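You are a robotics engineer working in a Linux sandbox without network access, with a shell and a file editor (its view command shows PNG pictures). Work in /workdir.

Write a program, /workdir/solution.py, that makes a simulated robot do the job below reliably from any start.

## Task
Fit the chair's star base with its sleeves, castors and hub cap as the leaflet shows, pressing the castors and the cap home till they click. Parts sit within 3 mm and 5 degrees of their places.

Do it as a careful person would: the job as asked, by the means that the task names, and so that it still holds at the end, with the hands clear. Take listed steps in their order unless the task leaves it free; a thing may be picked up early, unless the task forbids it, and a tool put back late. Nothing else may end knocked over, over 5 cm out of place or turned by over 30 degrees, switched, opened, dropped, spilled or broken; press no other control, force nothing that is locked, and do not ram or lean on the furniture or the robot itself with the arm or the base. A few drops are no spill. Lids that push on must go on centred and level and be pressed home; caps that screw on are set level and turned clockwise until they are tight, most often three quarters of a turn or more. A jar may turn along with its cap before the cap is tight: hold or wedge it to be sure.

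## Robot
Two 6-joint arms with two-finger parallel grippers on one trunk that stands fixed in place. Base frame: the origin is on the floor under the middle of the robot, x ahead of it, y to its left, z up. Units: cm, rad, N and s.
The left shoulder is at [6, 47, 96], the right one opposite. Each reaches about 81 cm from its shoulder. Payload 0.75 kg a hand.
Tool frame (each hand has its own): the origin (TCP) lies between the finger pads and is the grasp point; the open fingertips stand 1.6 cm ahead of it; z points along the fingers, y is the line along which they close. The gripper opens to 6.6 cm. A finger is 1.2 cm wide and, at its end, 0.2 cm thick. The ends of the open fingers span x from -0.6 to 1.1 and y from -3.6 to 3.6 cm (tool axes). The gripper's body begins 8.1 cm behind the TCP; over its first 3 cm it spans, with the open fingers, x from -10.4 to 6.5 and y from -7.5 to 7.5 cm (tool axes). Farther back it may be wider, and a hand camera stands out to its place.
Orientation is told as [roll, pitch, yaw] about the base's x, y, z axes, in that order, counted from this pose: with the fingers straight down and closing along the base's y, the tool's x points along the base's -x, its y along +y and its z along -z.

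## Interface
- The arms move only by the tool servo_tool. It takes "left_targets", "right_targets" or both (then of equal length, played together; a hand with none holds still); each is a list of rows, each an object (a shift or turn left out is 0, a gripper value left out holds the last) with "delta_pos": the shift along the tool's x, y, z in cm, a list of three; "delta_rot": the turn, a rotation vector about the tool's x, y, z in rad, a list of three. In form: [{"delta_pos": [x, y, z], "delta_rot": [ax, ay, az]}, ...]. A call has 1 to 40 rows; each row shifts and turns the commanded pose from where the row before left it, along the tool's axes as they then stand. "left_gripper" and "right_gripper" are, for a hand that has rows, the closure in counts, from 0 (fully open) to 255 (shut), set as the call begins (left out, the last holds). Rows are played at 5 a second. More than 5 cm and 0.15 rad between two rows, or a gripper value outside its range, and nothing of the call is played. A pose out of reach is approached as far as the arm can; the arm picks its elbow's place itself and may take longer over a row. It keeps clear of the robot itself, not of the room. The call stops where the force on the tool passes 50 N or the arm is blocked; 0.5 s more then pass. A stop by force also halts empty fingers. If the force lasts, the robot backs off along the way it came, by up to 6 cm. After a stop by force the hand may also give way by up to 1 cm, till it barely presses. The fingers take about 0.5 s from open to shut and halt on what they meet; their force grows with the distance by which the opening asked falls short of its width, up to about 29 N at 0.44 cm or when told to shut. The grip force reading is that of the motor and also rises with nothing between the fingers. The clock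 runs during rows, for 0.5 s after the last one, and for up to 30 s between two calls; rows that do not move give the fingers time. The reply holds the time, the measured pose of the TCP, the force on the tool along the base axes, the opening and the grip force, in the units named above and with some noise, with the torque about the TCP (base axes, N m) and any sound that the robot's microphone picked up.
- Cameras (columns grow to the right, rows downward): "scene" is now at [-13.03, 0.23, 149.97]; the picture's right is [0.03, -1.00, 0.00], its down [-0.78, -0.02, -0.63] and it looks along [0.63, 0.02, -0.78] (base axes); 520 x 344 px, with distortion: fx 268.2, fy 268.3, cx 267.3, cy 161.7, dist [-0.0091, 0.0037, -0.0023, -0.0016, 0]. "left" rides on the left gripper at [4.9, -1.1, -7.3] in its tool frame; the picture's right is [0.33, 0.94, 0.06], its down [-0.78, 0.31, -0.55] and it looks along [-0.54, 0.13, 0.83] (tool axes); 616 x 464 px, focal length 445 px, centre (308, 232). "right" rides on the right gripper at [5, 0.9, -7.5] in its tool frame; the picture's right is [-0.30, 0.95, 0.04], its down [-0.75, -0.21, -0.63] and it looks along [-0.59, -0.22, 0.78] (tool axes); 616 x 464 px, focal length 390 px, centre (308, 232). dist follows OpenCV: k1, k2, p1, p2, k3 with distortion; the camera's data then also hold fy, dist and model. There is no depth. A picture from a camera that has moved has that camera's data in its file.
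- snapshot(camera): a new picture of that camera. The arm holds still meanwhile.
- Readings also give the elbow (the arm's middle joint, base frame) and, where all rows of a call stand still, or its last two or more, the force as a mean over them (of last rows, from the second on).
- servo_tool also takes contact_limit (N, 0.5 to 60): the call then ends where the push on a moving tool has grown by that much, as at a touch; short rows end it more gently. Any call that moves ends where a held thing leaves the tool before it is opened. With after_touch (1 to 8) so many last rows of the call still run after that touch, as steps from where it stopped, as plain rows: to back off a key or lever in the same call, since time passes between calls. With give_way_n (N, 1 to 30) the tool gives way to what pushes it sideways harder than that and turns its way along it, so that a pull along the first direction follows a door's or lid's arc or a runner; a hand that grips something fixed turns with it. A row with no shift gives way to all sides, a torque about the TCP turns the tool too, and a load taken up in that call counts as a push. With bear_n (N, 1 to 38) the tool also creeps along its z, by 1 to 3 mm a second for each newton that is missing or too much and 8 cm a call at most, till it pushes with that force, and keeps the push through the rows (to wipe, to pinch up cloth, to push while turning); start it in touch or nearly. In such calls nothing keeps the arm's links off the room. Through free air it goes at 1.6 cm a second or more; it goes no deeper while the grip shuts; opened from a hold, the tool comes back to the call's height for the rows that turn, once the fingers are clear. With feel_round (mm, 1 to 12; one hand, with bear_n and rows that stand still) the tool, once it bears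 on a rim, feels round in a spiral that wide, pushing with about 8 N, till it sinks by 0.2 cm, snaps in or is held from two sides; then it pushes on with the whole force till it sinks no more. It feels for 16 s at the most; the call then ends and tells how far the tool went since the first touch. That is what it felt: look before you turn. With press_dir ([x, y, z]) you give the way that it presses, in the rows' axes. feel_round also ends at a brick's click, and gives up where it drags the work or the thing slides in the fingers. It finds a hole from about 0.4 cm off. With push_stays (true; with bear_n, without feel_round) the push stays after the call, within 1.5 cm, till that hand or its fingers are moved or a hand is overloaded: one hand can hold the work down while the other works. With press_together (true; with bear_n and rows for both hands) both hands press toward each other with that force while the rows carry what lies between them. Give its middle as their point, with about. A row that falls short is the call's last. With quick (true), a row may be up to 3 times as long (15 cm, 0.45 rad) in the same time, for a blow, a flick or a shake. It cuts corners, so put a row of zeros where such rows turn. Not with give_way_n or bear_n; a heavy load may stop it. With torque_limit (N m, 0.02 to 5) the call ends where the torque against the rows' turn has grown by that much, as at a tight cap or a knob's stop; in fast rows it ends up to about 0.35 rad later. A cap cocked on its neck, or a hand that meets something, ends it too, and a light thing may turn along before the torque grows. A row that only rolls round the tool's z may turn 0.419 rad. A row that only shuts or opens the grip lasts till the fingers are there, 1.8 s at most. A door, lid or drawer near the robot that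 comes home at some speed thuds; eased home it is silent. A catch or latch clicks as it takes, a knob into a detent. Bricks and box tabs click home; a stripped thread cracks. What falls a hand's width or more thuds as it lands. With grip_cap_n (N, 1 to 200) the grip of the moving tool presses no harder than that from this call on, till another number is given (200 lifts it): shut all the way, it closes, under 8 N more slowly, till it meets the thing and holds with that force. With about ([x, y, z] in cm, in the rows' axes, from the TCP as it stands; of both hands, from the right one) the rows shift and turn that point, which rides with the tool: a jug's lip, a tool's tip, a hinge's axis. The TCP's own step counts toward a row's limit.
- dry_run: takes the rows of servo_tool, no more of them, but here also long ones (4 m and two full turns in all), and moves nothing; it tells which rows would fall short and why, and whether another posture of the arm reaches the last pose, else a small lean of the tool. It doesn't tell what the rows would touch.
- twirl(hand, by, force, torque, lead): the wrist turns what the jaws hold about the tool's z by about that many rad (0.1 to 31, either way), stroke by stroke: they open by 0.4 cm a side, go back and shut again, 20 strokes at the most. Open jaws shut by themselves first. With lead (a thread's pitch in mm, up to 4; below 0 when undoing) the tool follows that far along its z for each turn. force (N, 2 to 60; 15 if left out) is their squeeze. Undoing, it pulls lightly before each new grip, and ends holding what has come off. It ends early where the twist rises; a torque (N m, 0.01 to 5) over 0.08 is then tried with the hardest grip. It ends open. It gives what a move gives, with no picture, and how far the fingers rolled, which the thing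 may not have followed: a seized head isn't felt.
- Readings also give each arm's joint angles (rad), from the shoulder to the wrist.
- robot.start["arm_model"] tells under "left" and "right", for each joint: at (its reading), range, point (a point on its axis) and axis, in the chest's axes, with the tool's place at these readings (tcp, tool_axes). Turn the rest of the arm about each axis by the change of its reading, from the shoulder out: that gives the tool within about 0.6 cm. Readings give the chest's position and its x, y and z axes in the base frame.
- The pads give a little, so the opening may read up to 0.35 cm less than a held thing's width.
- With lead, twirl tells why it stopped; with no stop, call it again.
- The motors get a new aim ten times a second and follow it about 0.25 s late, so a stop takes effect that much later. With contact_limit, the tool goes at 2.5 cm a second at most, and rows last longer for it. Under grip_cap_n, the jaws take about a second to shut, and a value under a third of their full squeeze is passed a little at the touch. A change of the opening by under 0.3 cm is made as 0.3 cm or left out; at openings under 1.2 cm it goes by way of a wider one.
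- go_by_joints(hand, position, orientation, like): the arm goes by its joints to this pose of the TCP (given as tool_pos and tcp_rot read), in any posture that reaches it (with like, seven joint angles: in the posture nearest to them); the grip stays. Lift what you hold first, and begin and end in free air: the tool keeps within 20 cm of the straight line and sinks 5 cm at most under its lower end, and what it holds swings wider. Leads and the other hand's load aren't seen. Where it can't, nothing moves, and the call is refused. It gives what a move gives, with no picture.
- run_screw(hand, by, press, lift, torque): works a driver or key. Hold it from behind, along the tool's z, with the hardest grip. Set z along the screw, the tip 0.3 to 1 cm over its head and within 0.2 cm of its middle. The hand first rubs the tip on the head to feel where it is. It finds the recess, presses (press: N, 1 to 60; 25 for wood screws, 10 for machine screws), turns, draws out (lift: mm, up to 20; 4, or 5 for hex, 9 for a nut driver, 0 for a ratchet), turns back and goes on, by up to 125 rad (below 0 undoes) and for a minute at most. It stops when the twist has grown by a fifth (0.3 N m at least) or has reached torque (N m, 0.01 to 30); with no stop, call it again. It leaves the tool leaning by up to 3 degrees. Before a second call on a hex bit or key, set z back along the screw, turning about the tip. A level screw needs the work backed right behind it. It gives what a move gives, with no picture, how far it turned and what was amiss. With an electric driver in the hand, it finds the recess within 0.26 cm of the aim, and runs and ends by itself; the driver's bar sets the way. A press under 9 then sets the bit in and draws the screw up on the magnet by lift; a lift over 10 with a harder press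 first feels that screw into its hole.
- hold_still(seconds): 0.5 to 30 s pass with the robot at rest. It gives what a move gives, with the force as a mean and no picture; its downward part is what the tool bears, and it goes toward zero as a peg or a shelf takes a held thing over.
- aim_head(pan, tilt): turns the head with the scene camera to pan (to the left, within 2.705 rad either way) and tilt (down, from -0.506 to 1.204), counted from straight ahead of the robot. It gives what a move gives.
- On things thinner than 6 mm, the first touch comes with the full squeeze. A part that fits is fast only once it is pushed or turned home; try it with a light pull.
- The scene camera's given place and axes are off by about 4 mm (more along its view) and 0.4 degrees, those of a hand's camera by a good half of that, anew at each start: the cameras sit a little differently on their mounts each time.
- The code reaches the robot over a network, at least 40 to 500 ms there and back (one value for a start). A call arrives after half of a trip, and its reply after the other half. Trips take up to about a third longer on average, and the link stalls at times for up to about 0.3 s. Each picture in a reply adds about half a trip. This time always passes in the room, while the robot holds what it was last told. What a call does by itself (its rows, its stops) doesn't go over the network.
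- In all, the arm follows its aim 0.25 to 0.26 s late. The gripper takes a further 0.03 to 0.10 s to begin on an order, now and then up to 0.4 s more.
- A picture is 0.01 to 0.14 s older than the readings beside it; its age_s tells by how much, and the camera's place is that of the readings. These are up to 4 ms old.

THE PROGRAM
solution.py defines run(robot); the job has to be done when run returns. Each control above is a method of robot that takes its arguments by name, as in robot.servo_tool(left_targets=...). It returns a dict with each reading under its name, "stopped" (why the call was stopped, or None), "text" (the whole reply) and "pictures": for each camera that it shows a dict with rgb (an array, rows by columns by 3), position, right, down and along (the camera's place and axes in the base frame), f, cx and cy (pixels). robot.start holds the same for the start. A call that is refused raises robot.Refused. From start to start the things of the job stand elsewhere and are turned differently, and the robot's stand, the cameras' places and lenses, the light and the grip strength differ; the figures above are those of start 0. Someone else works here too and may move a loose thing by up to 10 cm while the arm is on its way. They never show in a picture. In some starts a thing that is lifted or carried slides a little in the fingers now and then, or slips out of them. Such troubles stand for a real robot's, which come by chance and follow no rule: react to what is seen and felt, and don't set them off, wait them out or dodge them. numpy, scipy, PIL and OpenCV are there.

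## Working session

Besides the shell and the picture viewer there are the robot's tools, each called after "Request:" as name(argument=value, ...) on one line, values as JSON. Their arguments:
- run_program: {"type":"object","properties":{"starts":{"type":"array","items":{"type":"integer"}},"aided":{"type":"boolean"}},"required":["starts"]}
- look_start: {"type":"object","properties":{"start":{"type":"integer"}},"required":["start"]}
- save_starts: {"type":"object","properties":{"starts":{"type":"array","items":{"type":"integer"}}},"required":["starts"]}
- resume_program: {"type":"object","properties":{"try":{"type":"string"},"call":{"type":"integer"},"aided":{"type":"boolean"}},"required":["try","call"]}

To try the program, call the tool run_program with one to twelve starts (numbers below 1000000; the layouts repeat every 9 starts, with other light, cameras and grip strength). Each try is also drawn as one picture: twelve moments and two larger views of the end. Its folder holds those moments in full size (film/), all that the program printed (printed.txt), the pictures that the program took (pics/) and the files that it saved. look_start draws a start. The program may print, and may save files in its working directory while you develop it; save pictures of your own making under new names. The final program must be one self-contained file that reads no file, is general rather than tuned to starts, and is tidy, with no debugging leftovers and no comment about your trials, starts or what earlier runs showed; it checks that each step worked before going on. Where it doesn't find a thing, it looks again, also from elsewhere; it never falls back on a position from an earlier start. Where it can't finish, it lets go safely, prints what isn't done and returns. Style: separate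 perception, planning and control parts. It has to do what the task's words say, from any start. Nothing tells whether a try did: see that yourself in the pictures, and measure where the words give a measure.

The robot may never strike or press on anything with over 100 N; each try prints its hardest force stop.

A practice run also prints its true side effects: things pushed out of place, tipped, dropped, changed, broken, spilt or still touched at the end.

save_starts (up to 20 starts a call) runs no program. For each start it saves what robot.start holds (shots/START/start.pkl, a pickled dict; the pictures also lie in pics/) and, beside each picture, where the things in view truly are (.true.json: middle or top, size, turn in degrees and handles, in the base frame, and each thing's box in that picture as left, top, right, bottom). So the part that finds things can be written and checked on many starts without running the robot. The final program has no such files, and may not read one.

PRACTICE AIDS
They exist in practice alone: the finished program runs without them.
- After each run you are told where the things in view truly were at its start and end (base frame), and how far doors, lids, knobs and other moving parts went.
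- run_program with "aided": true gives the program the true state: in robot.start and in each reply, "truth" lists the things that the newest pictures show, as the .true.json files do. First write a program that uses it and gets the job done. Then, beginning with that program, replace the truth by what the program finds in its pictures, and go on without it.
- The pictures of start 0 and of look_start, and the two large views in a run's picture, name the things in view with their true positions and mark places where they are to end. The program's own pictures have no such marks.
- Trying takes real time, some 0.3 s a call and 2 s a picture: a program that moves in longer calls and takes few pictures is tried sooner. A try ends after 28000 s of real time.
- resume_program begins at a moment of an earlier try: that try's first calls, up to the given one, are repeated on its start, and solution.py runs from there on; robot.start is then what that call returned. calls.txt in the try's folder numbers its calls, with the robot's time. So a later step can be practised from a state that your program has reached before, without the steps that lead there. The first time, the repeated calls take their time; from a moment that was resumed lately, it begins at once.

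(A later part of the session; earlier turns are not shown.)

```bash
        self.world.belief.widen(self.world.base, ON_TABLE)
        if not self.world.see(self.world.base, view):
            raise Trouble("the base is not where it was")

    # Fitting one part

    def fit(self, side, seat):
        for _ in range(5):
            try:
                part, grasp = self.take(side, seat)
                self.insert(side, part, seat, grasp.yaw)
                self.undone.remove(seat.name)
                return
            except Setback as setback:
                print(f"{seat.name}: {setback}; trying again")
        raise Trouble(f"the {seat.name} does not go on")

    def lose(self, side, part, place, reason):
        """Look for a part that is not where it should be, round a place."""
        self.world.forget(part)
        self.rig.lift(side, 3, gap=OPEN_GAP)
        self.scout.search(side, [part.kind], [place])
        return Setback(reason)

    def holds(self, side, kind):
        return abs(self.rig.arms[side].gap - self.world.size * kind.width) < 0.45

    def take(self, side, seat):
        """Pick up the nearest part for a seat."""
        rig, world, planner, kind = self.rig, self.world, self.planner, seat.kind
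        part = min(self.loose(kind), key=lambda thing: apart(world.middle(thing), world.linkages[side].shoulder))
        grasp = planner.grasp(side, part, seat)

        def goal():
            world.belief.widen(part, [0.15, 0.15, 0.05, 0, 0, 0.02 * (not kind.is_round)])
            if not world.see(part, rig.look(side)):
                raise self.lose(side, part, world.middle(part), "the part is not where it was")
            return world.where(part) @ grasp.hold

        rig.travel(side, planner.facing(side, world.middle(part), 18, world.where(part) @ grasp.hold), gap=OPEN_GAP)
        rig.lower(side, shift(z=3.3) @ goal())
        rig.lower(side, goal(), gap=planner.opening(kind))
        for _ in range(2):
            tool = goal()
            if (np.abs(step_between(tool, rig.tool(side))[:3]) < [0.25, 0.3, 0.2]).all():
                break
            rig.lower(side, tool)
        local = inverse(rig.tool(side)) @ world.where(part)
        rig.grip(side, 0.0, rest=4)
        if not self.holds(side, kind):
            rig.grip(side, planner.opening(kind))
            raise self.lose(side, part, world.middle(part), "the fingers missed the part")
        local[1, 3] -= moved(local, world.sized(kind.middle))[1]
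        world.put(part, side, local, [0.1, 0.08, 0.1, 0.02, 0.03, 0.02])
        rig.lift(side, 4, stride=0.7)
        return part, grasp

    def check_held(self, side, part):
        """Look where the part sits in the fingers; give the picture."""
        if not self.holds(side, part.kind):
            raise self.lose(side, part, self.rig.tool(side)[:3, 3], "the part slipped out of the fingers")
        view = self.rig.look(side)
        self.world.belief.widen(part, IN_HAND)
        self.world.see(part, view, 0.55)
        return view

    def height_over(self, part, seat):
        return self.world.where(part, self.rig.joints())[2, 3] - self.planner.seat_point(seat)[2]

    def insert(self, side, part, seat, yaw):
        """Carry the held part to its seat, put it in, press it home and let go."""
        rig, world, planner, kind = self.rig, self.world, self.planner, seat.kind
        foot, clicks = world.size * kind.foot, rig.clicks

        def at(height):
            return planner.placing(part, planner.seat_point(seat) + [0, 0, height], yaw)

        self.check_held(side, part)
        hanging = at(foot)[2, 3] - planner.seat_point(seat)[2]
        rig.travel(side, planner.within_reach(side, at(foot + 5) @ shift(y=6 * outward(side) * (kind is CASTOR))), hanging)
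        self.check_base(self.check_held(side, part))
        for _ in range(5):
            rig.glide(side, at(foot + 3.5), 1.5)
            rig.lower(side, at(foot + 1.8))
            world.see(world.base, self.check_held(side, part))
            for _ in range(3):
                rig.lower(side, at(foot + 0.5))
                tip = moved(world.where(part, rig.joints()), [0, 0, -foot])
                if apart(tip, planner.seat_point(seat)) < 0.12:
                    break
            rig.glide(side, at(max(foot - 1.0, 0)), 0.25, push=2.0)
            self.check_held(side, part)
            if self.height_over(part, seat) < foot - 0.35:
                break
            rig.glide(side, at(foot + 3.5))
            self.check_base(self.check_held(side, part))
        else:
            raise Trouble(f"the {kind.name} does not enter its seat")
        if kind.clicks:
            self.press(side, at(0.1), clicks)
        else:
            rig.glide(side, at(0.25), 0.3)
        rig.grip(side, planner.opening(kind), rest=3)
        self.make_sure(side, part, seat, clicks)

    def press(self, side, tool, clicks, forces=(6, 14, 22, 30, 38)):
        """Push down ever harder at a pose till there is a click or the fingers slip past it; then ease off."""
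        rig = self.rig
        for force in forces:
            path = line(rig.tool(side), tool, 0.3) if force == forces[0] else [tool] * 3
            reply = rig.follow({side: path}, push=force)
            if rig.clicks > clicks or reply["stopped"] or rig.tool(side)[2, 3] < tool[2, 3] - 1.0:
                break
        rig.follow({side: [tool] * 3})

    def make_sure(self, side, part, seat, clicks):
        """Look whether a part that was let go is home, and bear down on it if it is not."""
        rig, world, planner, kind = self.rig, self.world, self.planner, seat.kind
        tool, local = rig.tool(side), inverse(world.where(world.base)) @ world.where(part, rig.joints())
        home = pose(world.sized(seat.point)) @ turn(z=heading(local[:, 0]))
        for _ in range(3):
            world.put(part, world.base, home, [0.1, 0.1, 0.4, 0.03, 0.03, 0.08 * (not kind.is_round)])
            rig.lift(side, 4)
            rig.glide(side, planner.facing(side, world.middle(part), 18, tool), 2.0, gap=OPEN_GAP)
            view = rig.look(side)
            self.check_base(view)
            if not world.see(part, view):
                raise self.lose(side, part, planner.seat_point(seat), "the part is not in its seat")
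            local = world.local(part)
            if np.linalg.norm(local[:3, 3] - home[:3, 3]) < 0.22 and lean(local) < 0.07 and (
                    rig.clicks > clicks or not kind.clicks):
                return
            crown = world.sized(kind.crown)
            bearing = pose(moved(world.where(world.base) @ home, crown * [1, 0, 1]), tool[:3, :3]) @ pose(-FINGERTIP)
            rig.lower(side, shift(z=local[2, 3] - home[2, 3] + 1.2) @ bearing, gap=2 * crown[1])
            self.press(side, bearing, clicks, (6, 14, 22, 30, 38, 44) if kind.clicks else (8, 20))
        raise Trouble(f"the {seat.name} does not go home")

    def stand_clear(self):
        for side in SIDES:
            self.rig.lift(side, 3)
            self.rig.park(side)


def run(robot):
    fitter = Fitter(robot)
    try:
        fitter.assemble()
    except Trouble as trouble:
        print(f"Stopped: {trouble}.")
    fitter.stand_clear()
    print("Not done: " + ", ".join(fitter.undone) if fitter.undone else "All parts are fitted.")
E
python3 - <<'E'
import sys; sys.path.insert(0,'dev')
from ed import *
sub(B,"    def room_at",'''    def note_rack(self):
        """Mark the room that the sleeves' rack and its pegs may take up."""
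        places = [self.middle(sleeve) * [1, 1, 0] for sleeve in self.loose(SLEEVE)]
        if places:
            self.holders.append(Piece(np.vstack([place + circle(3.8, self.table + z, 12) for place in places for z in (-2, 2.3)])))

    def room_at''')
E
cat > dev/trace.py <<'E'

# ---- tracing
def wrap(cls,name,after=None,before=None):
    f=getattr(cls,name)
    def g(s,*a,**k):
        if before: before(s,*a,**k)
        t=time.process_time(); r=f(s,*a,**k); CPU[name]=CPU.get(name,0)+time.process_time()-t
        if after: after(s,r,*a,**k)
        return r
    setattr(cls,name,g)
CPU={}
NAMES={'sleeve':'castor sleeve','castor':'twin castor','cap':'hub cap','base':'star base'}
def _see(w,ok,th,view,*a):
    s=SPY.sees[-1]; s['kind']=th.kind.name; s['ok']=ok; W=w.where(th,view.joints); ex=''
    s['carrier']='hand' if th.carrier in SIDES else 'table' if th.carrier is None else 'base'
    if th.carrier is not None: L=w.local(th); ex=f'local {L[:3,3]} up {np.degrees(np.arcsin(L[:2,2]))}'
    say('   see',th.kind.name,s['carrier'],view.camera,'ok' if ok else 'NO',round(s['support'],2),s['count'],'step',s['step'][:3],np.degrees(s['step'][3:]).round(1),'at',W[:3,3],'yaw %.1f'%np.degrees(heading(W[:,0])),ex)
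wrap(World,'see',_see)
wrap(World,'see_fingers',lambda w,r,v: say('   fingers',round(SPY.sees[-1]['support'],2),w.belief['mount',v.camera][:3]))
def _call(rig,r,control,**k):
    e=extra(r)
    if r['stopped'] or e: say('  !!',control,r['stopped'] or '',*e)
wrap(Rig,'call',_call)
def _follow(rig,r,paths,push=0.0,**k):
    for s,p in paths.items():
        T=rig.tool(s); g=p[-1]; say('  ',s,len(p),'to',g[:3,3].round(1),'err',T[:3,3]-g[:3,3],'rot %.1f'%np.degrees(np.linalg.norm(step_between(g,T)[3:])),f'push {push}' if push else '','F',rig.arms[s].force.round(0),'gap',rig.arms[s].gap)
wrap(Rig,'follow',_follow)
wrap(Planner,'grasp',lambda p,g,side,part,seat: say('GRASP',seat.name,p.world.middle(part),'tilt %.0f'%np.degrees(np.pi-lean(g.hold)),'yaw %.0f'%np.degrees(heading(-(p.world.where(part)@g.hold)[:,0])),'seat yaw %.0f'%np.degrees(g.yaw)))
wrap(Planner,'working_pose',lambda p,f: say('WORKING',f[:3,3],np.degrees(heading(f[:,0])),'hub',p.world.middle(p.world.base),'size',p.world.size,[(t.kind.name,p.world.middle(t).round(1).tolist()) for t in p.world.things]))
wrap(Planner,'turning_hold',lambda p,h,side,*a: say('HOLD',side,'tilt %.0f'%np.degrees(np.pi-lean(h))))
wrap(Fitter,'height_over',lambda f,h,part,seat: say('HEIGHT %.2f'%h,seat.name,'tip',(moved(f.world.where(part,f.rig.joints()),[0,0,-part.kind.foot*f.world.size])-f.planner.seat_point(seat))[:2]))
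wrap(Fitter,'make_sure',lambda f,r,side,part,seat,*a: say('HOME',seat.name,f.world.local(part)[:3,3]-f.world.sized(seat.point),'lean %.1f'%np.degrees(lean(f.world.local(part)))))
wrap(Fitter,'turn_base',None,lambda f,*a: say('TURN',*a))
wrap(World,'sightings'); wrap(Rig,'look')
_run=run
def run(robot):
    spied(robot,_run); print('cpu',{k:round(v) for k,v in CPU.items() if v>2})
E
cat > dev/b.sh <<'E'
cd /workdir; cat src/[1-8]*.py > dev/final.py; cat dev/final.py dev/debug.py dev/trace.py $@ > dev/fw.py; cp dev/fw.py solution.py; python3 -c "import solution"
E
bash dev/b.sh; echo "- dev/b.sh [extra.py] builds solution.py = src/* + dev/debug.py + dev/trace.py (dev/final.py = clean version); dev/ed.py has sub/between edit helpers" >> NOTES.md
```

```text
(no output)
```

Request:
run_program(starts=[1], aided=true)

```text
start 1: the program ran to its end; ended at 986 s after 465 calls; force stops 1, the hardest at 55 N; side effects: none; picture: runs/012_start1/film.png
truly, at the start (base frame, cm): star base middle [53.3, 0.7, 76.1], turned -89.0 degrees; castor sleeve middle [30.2, 37.1, 76.3], turned -73.0 degrees; castor sleeve middle [38.7, 36.6, 76.3], turned -106.0 degrees; castor sleeve middle [42.5, 36.0, 76.3], turned -102.0 degrees; castor sleeve middle [46.5, 36.5, 76.3], turned -82.0 degrees; castor sleeve middle [53.0, 35.9, 76.3], turned -72.0 degrees; twin castor middle [35.0, -36.2, 78.2], turned 0.0 degrees; twin castor middle [35.1, -45.9, 78.2], turned 0.0 degrees; twin castor middle [45.0, -36.2, 78.2], turned 0.0 degrees; twin castor middle [45.1, -45.8, 78.2], turned 0.0 degrees; twin castor middle [55.1, -36.1, 78.2], turned 0.0 degrees; hub cap middle [38.4, 51.4, 74.6], turned 106.0 degrees
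truly, at the end (base frame, cm): star base middle [49.5, 2.3, 76.1], turned -89.0 degrees; castor sleeve middle [44.5, -21.2, 77.1], turned 36.0 degrees; castor sleeve middle [71.9, -12.0, 77.1], turned 109.0 degrees; twin castor middle [70.1, 17.0, 80.6], turned 178.0 degrees; twin castor middle [43.4, 24.2, 80.6], turned -111.0 degrees; twin castor middle [45.8, -20.4, 80.6], turned 34.0 degrees; twin castor middle [71.5, -10.5, 80.6], turned 106.0 degrees; twin castor middle [27.8, 3.4, 80.6], turned 66.0 degrees; hub cap middle [52.2, 1.9, 79.5], turned -63.0 degrees
.  0. -0.] at [55.31 10.57 74.29] yaw 0.0 
[457 966s]    see cap table left NO 0.25 75 step [ 0.12  0.94 -0.13] [0.1 0.1 0.1] at [65.12  5.51 74.29] yaw 0.0 
[458 970s]   !! servo_tool  stops so far: 1, the hardest at 55 N
[458 970s]    left 8 to [37.1  1.6 95.3] err [0.05 0.06 0.26] rot 0.1  F [-6.  9. -2.] gap 6.57
[459 970s]    see cap table left NO 0.28 79 step [ 1.49 -0.23  0.6 ] [-0.1 -0.1  0.1] at [45.5   7.43 74.29] yaw 0.0 
[459 970s]    see cap table left NO 0.22 68 step [-0.01 -0.37 -0.08] [ 0.  0. -0.] at [55.1  10.53 74.29] yaw 0.0 
[459 970s]    see cap table left NO 0.15 93 step [ 0.48  0.66 -0.06] [0.  0.  0.1] at [45.47 -2.45 74.29] yaw 0.0 
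[459 970s]    see cap table left NO 0.27 33 step [-0.18 -0.1  -0.14] [-0.  0. -0.] at [55.19 -5.5  74.29] yaw 0.0 
[460 975s]   !! servo_tool  stops so far: 1, the hardest at 55 N
[460 975s]    left 14 to [47.8 15.9 95.3] err [ 0.06  0.11 -0.38] rot 0.5  F [ 1. -1. -1.] gap 6.57
[461 975s]    see cap table left NO 0.48 89 step [ 0.08  0.2  -0.01] [-0.1  0.1  0. ] at [ 50.22 -20.31  74.29] yaw 0.0 
[461 975s]    see cap table left NO 0.16 70 step [ 0.21  0.25 -0.08] [-0.  0.  0.] at [45.2  -3.   74.29] yaw 0.0 
[461 975s]    see cap table left NO 0.26 94 step [ 1.11  0.34 -0.1 ] [ 0.  -0.1  0.1] at [45.12  6.67 74.29] yaw 0.0 
[461 975s]    see cap table left NO 0.2 95 step [-0.09 -0.61  0.02] [-0.   0.  -0.1] at [54.63  9.86 74.29] yaw 0.0 
[461 975s]    see cap table left NO 0.25 64 step [-0.6  -0.01 -0.4 ] [ 0.   0.1 -0.1] at [60.58  1.81 74.29] yaw 0.0 
[461 975s]    see cap table left NO 0.39 128 step [ 0.02 -1.54  0.97] [-0.  0. -0.] at [33.76  6.18 74.29] yaw 0.0 
hub cap: the part is not in its seat; trying again
Stopped: the hub cap does not go on.
[462 978s]   !! servo_tool  stops so far: 1, the hardest at 55 N
[462 978s]    left 3 to [47.8 16.  98. ] err [0.06 0.01 0.04] rot 0.1  F [-2.  1. -2.] gap 6.57
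[463 982s]   !! servo_tool  stops so far: 1, the hardest at 55 N
[463 982s]    left 15 to [ 28.   42.  101.5] err [-0.08 -0.1   0.08] rot 0.3  F [ 4. -1.  1.] gap 6.57
[464 984s]   !! servo_tool  stops so far: 1, the hardest at 55 N
[464 984s]    right 4 to [ 28.1 -42.  104.5] err [ 0.12 -0.02 -0.28] rot 0.4  F [ 1. -0. -3.] gap 6.61
[465 986s]   !! servo_tool  stops so far: 1, the hardest at 55 N
[465 986s]    right 3 to [ 28.  -42.  101.5] err [ 0.19  0.02 -0.15] rot 0.4  F [ 0. -0.  2.] gap 6.61
Not done: hub cap
cpu {'sightings': 11, 'see': 31, 'grasp': 8, 'make_sure': 3, 'turn_base': 7}
```

```bash
cd /workdir && wc -l src/*.py && grep -nE "HOME|HEIGHT|GRASP|!!|trying|NO|Stopped|not in" runs/012_start1/printed.txt | cut -c1-260 | tail -80
```

```text
  167 src/10_geometry.py
  145 src/20_shapes.py
  214 src/30_vision.py
  225 src/35_belief.py
  144 src/50_planning.py
  149 src/60_control.py
   70 src/70_scout.py
  244 src/80_job.py
 1358 total
58:[31 78s] GRASP sleeve of leg 5 [30.18 37.18 77.11] tilt 6 yaw -15 seat yaw -29
77:[48 107s] HEIGHT 1.12 sleeve of leg 5 tip [-0.01 -0.01]
83:[53 116s] HOME sleeve of leg 5 [0.03 0.   0.03] lean 1.4
104:[71 163s] GRASP sleeve of leg 1 [38.95 36.6  76.7 ] tilt 6 yaw -15 seat yaw -29
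123:[88 193s] HEIGHT 1.11 sleeve of leg 1 tip [-0.03  0.01]
129:[93 202s] HOME sleeve of leg 1 [0.   0.02 0.03] lean 1.2
150:[111 250s] GRASP sleeve of leg 2 [42.99 36.02 76.57] tilt 6 yaw -15 seat yaw -29
169:[128 280s] HEIGHT 1.09 sleeve of leg 2 tip [-0.04 -0.03]
175:[133 288s] HOME sleeve of leg 2 [-0.01 -0.02  0.04] lean 1.3
196:[151 336s] GRASP sleeve of leg 3 [47.16 36.45 76.54] tilt 6 yaw -15 seat yaw -29
216:[169 368s] HEIGHT 1.08 sleeve of leg 3 tip [ 0.01 -0.03]
222:[174 376s] HOME sleeve of leg 3 [ 0.   -0.02  0.05] lean 1.3
223:[174 376s] GRASP sleeve of leg 4 [52.93 35.86 77.44] tilt 6 yaw -15 seat yaw -64
244:[193 412s] HEIGHT 1.07 sleeve of leg 4 tip [-0.03  0.06]
250:[198 421s] HOME sleeve of leg 4 [-0.01 -0.    0.02] lean 0.9
252:[199 426s] GRASP castor of leg 5 [ 34.88 -45.77  79.79] tilt 17 yaw 0 seat yaw 33
276:[221 463s] HEIGHT 1.23 castor of leg 5 tip [-0.14 -0.13]
277:[222 466s]   !! servo_tool  heard: snap
284:[227 474s] HOME castor of leg 5 [-0.03 -0.03  0.16] lean 1.4
305:[245 521s] GRASP castor of leg 4 [ 35.03 -36.09  79.62] tilt 17 yaw -1 seat yaw 33
325:[263 554s] HEIGHT 1.30 castor of leg 4 tip [-0.15 -0.15]
326:[264 557s]   !! servo_tool  heard: snap
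333:[269 564s] HOME castor of leg 4 [ 0.01 -0.03  0.12] lean 1.5
354:[287 612s] GRASP castor of leg 3 [ 44.94 -45.64  80.09] tilt 17 yaw 1 seat yaw 33
377:[308 649s] HEIGHT 2.35 castor of leg 3 tip [0.27 0.17]
389:[317 663s] HEIGHT 1.04 castor of leg 3 tip [-0.17 -0.05]
390:[318 666s]   !! servo_tool  heard: snap
397:[323 673s] HOME castor of leg 3 [-0.03 -0.03  0.12] lean 1.3
418:[341 721s] GRASP castor of leg 2 [ 45.31 -36.02  79.67] tilt 17 yaw -1 seat yaw 33
438:[359 754s] HEIGHT 1.06 castor of leg 2 tip [-0.13 -0.13]
439:[360 757s]   !! servo_tool  heard: snap
446:[365 764s] HOME castor of leg 2 [-0.01  0.01  0.14] lean 1.3
447:[365 764s] GRASP castor of leg 1 [ 55.3  -35.98  79.91] tilt 17 yaw 1 seat yaw 66
468:[384 799s] HEIGHT 1.10 castor of leg 1 tip [-0.09 -0.19]
469:[385 802s]   !! servo_tool  heard: snap
476:[390 809s] HOME castor of leg 1 [0.04 0.03 0.17] lean 1.3
478:[391 815s] GRASP hub cap [38.41 51.52 74.82] tilt 26 yaw 120 seat yaw -44
480:[393 821s]    see cap table left NO 0.49 235 step [-0.04  0.   -0.18] [0.4 0.7 0. ] at [38.4  51.52 74.3 ] yaw -0.0 
484:hub cap: the part is not where it was; trying again
485:[396 830s] GRASP hub cap [38.22 51.53 74.73] tilt 26 yaw 120 seat yaw -44
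487:[398 837s]    see cap table left NO 0.53 238 step [ 0.17 -0.01 -0.78] [ 0.4  0.3 -0. ] at [38.22 51.53 74.22] yaw -0.0 
491:hub cap: the part is not where it was; trying again
492:[401 846s] GRASP hub cap [38.25 51.55 74.76] tilt 26 yaw 120 seat yaw -44
494:[403 853s]    see cap table left NO 0.51 241 step [ 0.22 -0.06 -0.72] [1.  0.1 0. ] at [38.25 51.55 74.24] yaw -0.0 
498:hub cap: the part is not where it was; trying again
499:[406 861s] GRASP hub cap [38.3  51.55 74.71] tilt 26 yaw 120 seat yaw -44
501:[408 868s]    see cap table left NO 0.49 240 step [ 0.16 -0.05 -0.7 ] [0.6 0.  0. ] at [38.3  51.55 74.19] yaw -0.0 
505:hub cap: the part is not where it was; trying again
506:[411 877s] GRASP hub cap [38.31 51.54 74.79] tilt 26 yaw 120 seat yaw -44
529:[432 919s] HEIGHT 0.22 hub cap tip [-0.03  0.03]
546:[449 953s]   !! servo_tool stopped in row 4 (left hand): the force on the tool passed its limit at 55 N (the readings are from after the stop); the commanded pose is now the measured one stops so far: 1, the hardest at 55 N stopped in row 4 (left hand): th
548:[450 955s]   !! servo_tool  stops so far: 1, the hardest at 55 N
550:[451 957s]   !! servo_tool  stops so far: 1, the hardest at 55 N
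552:[452 959s]   !! servo_tool  stops so far: 1, the hardest at 55 N
555:[453 959s]    see cap base left NO 0.44 246 step [-0.05  0.17  0.22] [4.6 2.7 0. ] at [51.91  2.38 78.92] yaw -164.0 local [0.   0.   5.42] up [0. 0.]
556:[454 962s]   !! servo_tool  stops so far: 1, the hardest at 55 N
558:[455 963s]   !! go_by_joints  stops so far: 1, the hardest at 55 N
559:[456 966s]   !! servo_tool  stops so far: 1, the hardest at 55 N
561:[457 966s]    see cap table left NO 0.59 29 step [-0.39  0.55 -0.5 ] [0.1 0.1 0. ] at [45.41 -3.43 74.29] yaw 0.0 
562:[457 966s]    see cap table left NO 0.21 97 step [ 0.56 -0.47  0.12] [-0.  0. -0.] at [45.43  7.   74.29] yaw 0.0 
563:[457 966s]    see cap table left NO 0.19 72 step [-0.02 -0.38 -0.14] [-0.  0. -0.] at [55.31 10.57 74.29] yaw 0.0 
564:[457 966s]    see cap table left NO 0.25 75 step [ 0.12  0.94 -0.13] [0.1 0.1 0.1] at [65.12  5.51 74.29] yaw 0.0 
565:[458 970s]   !! servo_tool  stops so far: 1, the hardest at 55 N
567:[459 970s]    see cap table left NO 0.28 79 step [ 1.49 -0.23  0.6 ] [-0.1 -0.1  0.1] at [45.5   7.43 74.29] yaw 0.0 
568:[459 970s]    see cap table left NO 0.22 68 step [-0.01 -0.37 -0.08] [ 0.  0. -0.] at [55.1  10.53 74.29] yaw 0.0 
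569:[459 970s]    see cap table left NO 0.15 93 step [ 0.48  0.66 -0.06] [0.  0.  0.1] at [45.47 -2.45 74.29] yaw 0.0 
570:[459 970s]    see cap table left NO 0.27 33 step [-0.18 -0.1  -0.14] [-0.  0. -0.] at [55.19 -5.5  74.29] yaw 0.0 
571:[460 975s]   !! servo_tool  stops so far: 1, the hardest at 55 N
573:[461 975s]    see cap table left NO 0.48 89 step [ 0.08  0.2  -0.01] [-0.1  0.1  0. ] at [ 50.22 -20.31  74.29] yaw 0.0 
574:[461 975s]    see cap table left NO 0.16 70 step [ 0.21  0.25 -0.08] [-0.  0.  0.] at [45.2  -3.   74.29] yaw 0.0 
575:[461 975s]    see cap table left NO 0.26 94 step [ 1.11  0.34 -0.1 ] [ 0.  -0.1  0.1] at [45.12  6.67 74.29] yaw 0.0 
576:[461 975s]    see cap table left NO 0.2 95 step [-0.09 -0.61  0.02] [-0.   0.  -0.1] at [54.63  9.86 74.29] yaw 0.0 
577:[461 975s]    see cap table left NO 0.25 64 step [-0.6  -0.01 -0.4 ] [ 0.   0.1 -0.1] at [60.58  1.81 74.29] yaw 0.0 
578:[461 975s]    see cap table left NO 0.39 128 step [ 0.02 -1.54  0.97] [-0.  0. -0.] at [33.76  6.18 74.29] yaw 0.0 
579:hub cap: the part is not in its seat; trying again
580:Stopped: the hub cap does not go on.
581:[462 978s]   !! servo_tool  stops so far: 1, the hardest at 55 N
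583:[463 982s]   !! servo_tool  stops so far: 1, the hardest at 55 N
585:[464 984s]   !! servo_tool  stops so far: 1, the hardest at 55 N
587:[465 986s]   !! servo_tool  stops so far: 1, the hardest at 55 N
```

```bash
cd /workdir && cat src/80_job.py src/70_scout.py
```

```text
# ======================================================================================
# The job: fitting the parts
# ======================================================================================

IN_HAND = [0.3, 0.03, 0.3, 0.01, 0.1, 0.01]  # how far a part may slide between the fingers
ON_TABLE = [0.15, 0.15, 0, 0, 0, 0.006]      # how far the base may creep while it is worked on


class Setback(Exception):
    """An attempt did not work, and another may."""


class Fitter:
    """Fits the parts to the base."""

    def __init__(self, robot):
        self.rig = Rig(robot)
        self.world, self.planner, self.scout = self.rig.world, self.rig.planner, Scout(self.rig)
        self.undone = [leg_seat(kind, leg).name for kind in (SLEEVE, CASTOR) for leg in range(5)] + [HUB_SEAT.name]
        self.near_leg, self.working_pose = 0, None

    def assemble(self):
        self.get_bearings()
        self.fit_all_legs(SLEEVE)
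        self.fit_all_legs(CASTOR)
        self.fit(self.hand_for(CAP), HUB_SEAT)

    def get_bearings(self):
        for side in SIDES:
            self.rig.park(side)
        self.scout.find_base()
        for side in SIDES:
            self.scout.calibrate(side)
            self.rig.park(side)
        self.scout.find_parts((SLEEVE, CAP, CASTOR))
        for side in SIDES:
            self.rig.park(side)
        self.world.note_rack()
        self.working_pose = self.planner.working_pose()

    def loose(self, kind):
        if not self.world.loose(kind):
            self.scout.find_parts([kind])
        if not self.world.loose(kind):
            raise Trouble(f"no loose {kind.name} can be found")
        return self.world.loose(kind)

    def hand_for(self, kind):
        return self.planner.hand_for(self.loose(kind)[0])

    def fit_all_legs(self, kind):
        """Serve the leg on the hand's own side, and bring the next one there; the last is served in front."""
        side = self.hand_for(kind)
        way, first = -outward(side), self.near_leg
        for number in range(5):
            if 0 < number < 4:
                self.turn_base(way)
                self.rig.park(next(other for other in SIDES if other != side))
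            self.fit(side, leg_seat(kind, first + way * (1 - number)))
        self.rig.park(side)

    # Turning the base

    def turn_base(self, way):
        """Turn the base on by one leg, anticlockwise if way is 1, with a hand on each of two sockets."""
        rig, world, base = self.rig, self.world, self.world.base
        legs = {"left": self.near_leg - (way > 0), "right": self.near_leg + (way < 0)}
        self.near_leg -= way
        goal = self.working_pose @ turn(z=-self.near_leg * LEG_STEP)

        def course():
            return [world.where(base)] + line(world.where(base), shift(z=world.table - goal[2, 3]) @ goal, 0.5, 0.05)

        holds = {side: self.planner.turning_hold(side, leg, course()) for side, leg in legs.items()}
        for side, hold in holds.items():
            tool = world.where(base) @ hold
            rig.travel(side, self.planner.facing(side, tool[:3, 3], 17, tool), gap=OPEN_GAP)
            self.check_base(rig.look(side))
        for side, hold in holds.items():
            rig.lower(side, shift(z=3) @ world.where(base) @ hold)
            rig.glide(side, world.where(base) @ hold)
        rig.play({side: [] for side in SIDES}, rest=4, gap=0.0)
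        rig.follow({side: [frame @ hold for frame in course()] for side, hold in holds.items()})
        rig.play({side: [] for side in SIDES}, rest=3, gap=OPEN_GAP)
        world.put(base, None, shift(z=-goal[2, 3]) @ goal, [0.8, 0.8, 0, 0, 0, 0.03])
        for side in SIDES:
            rig.lift(side, 4)
            tool = world.where(base) @ holds[side]
            rig.glide(side, self.planner.facing(side, tool[:3, 3], 20, tool), 2.0)
            self.check_base(rig.look(side))

    def check_base(self, view):
        self.world.belief.widen(self.world.base, ON_TABLE)
        if not self.world.see(self.world.base, view):
            raise Trouble("the base is not where it was")

    # Fitting one part

    def fit(self, side, seat):
        for _ in range(5):
            try:
                part, grasp = self.take(side, seat)
                self.insert(side, part, seat, grasp.yaw)
                self.undone.remove(seat.name)
                return
            except Setback as setback:
                print(f"{seat.name}: {setback}; trying again")
        raise Trouble(f"the {seat.name} does not go on")

    def lose(self, side, part, place, reason):
        """Look for a part that is not where it should be, round a place."""
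        self.world.forget(part)
        self.rig.lift(side, 3, gap=OPEN_GAP)
        self.scout.search(side, [part.kind], [place])
        return Setback(reason)

    def holds(self, side, kind):
        return abs(self.rig.arms[side].gap - self.world.size * kind.width) < 0.45

    def take(self, side, seat):
        """Pick up the nearest part for a seat."""
        rig, world, planner, kind = self.rig, self.world, self.planner, seat.kind
        part = min(self.loose(kind), key=lambda thing: apart(world.middle(thing), world.linkages[side].shoulder))
        grasp = planner.grasp(side, part, seat)

        def goal():
            world.belief.widen(part, [0.15, 0.15, 0.05, 0, 0, 0.02 * (not kind.is_round)])
            if not world.see(part, rig.look(side)):
                raise self.lose(side, part, world.middle(part), "the part is not where it was")
            return world.where(part) @ grasp.hold

        rig.travel(side, planner.facing(side, world.middle(part), 18, world.where(part) @ grasp.hold), gap=OPEN_GAP)
        rig.lower(side, shift(z=3.3) @ goal())
        rig.lower(side, goal(), gap=planner.opening(kind))
        for _ in range(2):
            tool = goal()
            if (np.abs(step_between(tool, rig.tool(side))[:3]) < [0.25, 0.3, 0.2]).all():
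                break
            rig.lower(side, tool)
        local = inverse(rig.tool(side)) @ world.where(part)
        rig.grip(side, 0.0, rest=4)
        if not self.holds(side, kind):
            rig.grip(side, planner.opening(kind))
            raise self.lose(side, part, world.middle(part), "the fingers missed the part")
        local[1, 3] -= moved(local, world.sized(kind.middle))[1]
        world.put(part, side, local, [0.1, 0.08, 0.1, 0.02, 0.03, 0.02])
        rig.lift(side, 4, stride=0.7)
        return part, grasp

    def check_held(self, side, part):
        """Look where the part sits in the fingers; give the picture."""
        if not self.holds(side, part.kind):
            raise self.lose(side, part, self.rig.tool(side)[:3, 3], "the part slipped out of the fingers")
        view = self.rig.look(side)
        self.world.belief.widen(part, IN_HAND)
        self.world.see(part, view, 0.55)
        return view

    def height_over(self, part, seat):
        return self.world.where(part, self.rig.joints())[2, 3] - self.planner.seat_point(seat)[2]

    def insert(self, side, part, seat, yaw):
        """Carry the held part to its seat, put it in, press it home and let go."""
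        rig, world, planner, kind = self.rig, self.world, self.planner, seat.kind
        foot, clicks = world.size * kind.foot, rig.clicks

        def at(height):
            return planner.placing(part, planner.seat_point(seat) + [0, 0, height], yaw)

        self.check_held(side, part)
        hanging = at(foot)[2, 3] - planner.seat_point(seat)[2]
        rig.travel(side, planner.within_reach(side, at(foot + 5) @ shift(y=6 * outward(side) * (kind is CASTOR))), hanging)
        self.check_base(self.check_held(side, part))
        for _ in range(5):
            rig.glide(side, at(foot + 3.5), 1.5)
            rig.lower(side, at(foot + 1.8))
            world.see(world.base, self.check_held(side, part))
            for _ in range(3):
                rig.lower(side, at(foot + 0.5))
                tip = moved(world.where(part, rig.joints()), [0, 0, -foot])
                if apart(tip, planner.seat_point(seat)) < 0.12:
                    break
            rig.glide(side, at(max(foot - 1.0, 0)), 0.25, push=2.0)
            self.check_held(side, part)
            if self.height_over(part, seat) < foot - 0.35:
                break
            rig.glide(side, at(foot + 3.5))
            self.check_base(self.check_held(side, part))
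        else:
            raise Trouble(f"the {kind.name} does not enter its seat")
        if kind.clicks:
            self.press(side, at(0.1), clicks)
        else:
            rig.glide(side, at(0.25), 0.3)
        rig.grip(side, planner.opening(kind), rest=3)
        self.make_sure(side, part, seat, clicks)

    def press(self, side, tool, clicks, forces=(6, 14, 22, 30, 38)):
        """Push down ever harder at a pose till there is a click or the fingers slip past it; then ease off."""
        rig = self.rig
        for force in forces:
            path = line(rig.tool(side), tool, 0.3) if force == forces[0] else [tool] * 3
            reply = rig.follow({side: path}, push=force)
            if rig.clicks > clicks or reply["stopped"] or rig.tool(side)[2, 3] < tool[2, 3] - 1.0:
                break
        rig.follow({side: [tool] * 3})

    def make_sure(self, side, part, seat, clicks):
        """Look whether a part that was let go is home, and bear down on it if it is not."""
        rig, world, planner, kind = self.rig, self.world, self.planner, seat.kind
        tool, local = rig.tool(side), inverse(world.where(world.base)) @ world.where(part, rig.joints())
        home = pose(world.sized(seat.point)) @ turn(z=heading(local[:, 0]))
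        for _ in range(3):
            world.put(part, world.base, home, [0.1, 0.1, 0.4, 0.03, 0.03, 0.08 * (not kind.is_round)])
            rig.lift(side, 4)
            rig.glide(side, planner.facing(side, world.middle(part), 18, tool), 2.0, gap=OPEN_GAP)
            view = rig.look(side)
            self.check_base(view)
            if not world.see(part, view):
                raise self.lose(side, part, planner.seat_point(seat), "the part is not in its seat")
            local = world.local(part)
            if np.linalg.norm(local[:3, 3] - home[:3, 3]) < 0.22 and lean(local) < 0.07 and (
                    rig.clicks > clicks or not kind.clicks):
                return
            crown = world.sized(kind.crown)
            bearing = pose(moved(world.where(world.base) @ home, crown * [1, 0, 1]), tool[:3, :3]) @ pose(-FINGERTIP)
            rig.lower(side, shift(z=local[2, 3] - home[2, 3] + 1.2) @ bearing, gap=2 * crown[1])
            self.press(side, bearing, clicks, (6, 14, 22, 30, 38, 44) if kind.clicks else (8, 20))
        raise Trouble(f"the {seat.name} does not go home")

    def stand_clear(self):
        for side in SIDES:
            self.rig.lift(side, 3)
            self.rig.park(side)


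def run(robot):
    fitter = Fitter(robot)
    try:
        fitter.assemble()
    except Trouble as trouble:
        print(f"Stopped: {trouble}.")
    fitter.stand_clear()
    print("Not done: " + ", ".join(fitter.undone) if fitter.undone else "All parts are fitted.")
# ======================================================================================
# The job: looking round
# ======================================================================================

class Scout:
    """Takes the cameras to where they can find the base and the parts."""

    def __init__(self, rig):
        self.rig, self.world, self.planner = rig, rig.world, rig.planner

    def view_from(self, side, tool, **options):
        self.rig.travel(side, tool, **options)
        return self.rig.look(side)

    def overviews(self, centre):
        """Pictures of the table, from elsewhere each time."""
        yield self.rig.look("scene")
        if "head pan, tilt" in self.rig.robot.start:
            for pan, tilt in ((0.0, 0.85), (0.35, 0.75), (-0.35, 0.75)):
                self.rig.call("aim_head", pan=pan, tilt=tilt)
                yield self.rig.look("scene")
        for side in SIDES:
            view = self.view_from(side, self.planner.viewpoint(side, centre, 50))
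            self.rig.park(side)
            yield view

    def find_base(self):
        centre = np.array([58.0, 0.0, self.world.table])
        if not any(self.world.discover_base(view, centre, 32) for view in self.overviews(centre)):
            raise Trouble("the base is nowhere to be seen")

    def calibrate(self, side):
        """Learn an arm's errors by looking at its fingers, and at the base from several postures."""
        hub = self.world.middle(self.world.base)
        seen = 0
        for aside, distance, swing, tilt in ((0, 42, 0, 0), (0.5, 32, -0.5, 0.15), (-0.5, 30, 0.55, 0.2),
                                             (0.2, 26, 0.1, 0.35), (-0.3, 38, -0.3, 0), (0.3, 38, 0.4, 0)):
            target = moved(pose(hub) @ turn(z=self.planner.bearing(side, hub) + aside), [-10, 0, LEG_TOP])
            view = self.view_from(side, self.planner.viewpoint(side, target, distance, swing, tilt), gap=OPEN_GAP)
            self.world.see_fingers(view)
            seen += self.world.see(self.world.base, view, 0.7)
            if seen == 4:
                return
        if seen < 2:
            raise Trouble(f"the {side} camera does not find the base")

    def search(self, side, kinds, places):
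        """Look at places on the table, twice over, till no part of these kinds is missing."""
        for swing, place in product((0.0, 0.7, -0.7), places):
            wanted = [kind for kind in kinds if self.world.missing(kind)]
            if not wanted:
                return
            self.glance(side, wanted, place, swing)

    def glance(self, side, kinds, place, swing):
        target = np.array([place[0], place[1], self.world.table + 3])
        view = self.view_from(side, self.planner.viewpoint(side, target, 33, swing), gap=OPEN_GAP)
        for kind in kinds:
            self.world.discover_parts(kind, view, kind.rests, target, 18)

    def find_parts(self, kinds):
        """Search the table on both sides of the base, from near to far."""
        hub = self.world.middle(self.world.base)
        for swing, lane, side, ahead in product((0.0, 0.6, -0.6), (38, 52), SIDES, (44, 60)):
            wanted = [kind for kind in kinds if self.world.missing(kind)]
            if not wanted:
                return
            self.glance(side, wanted, (ahead, hub[1] + lane * outward(side)), swing)
```

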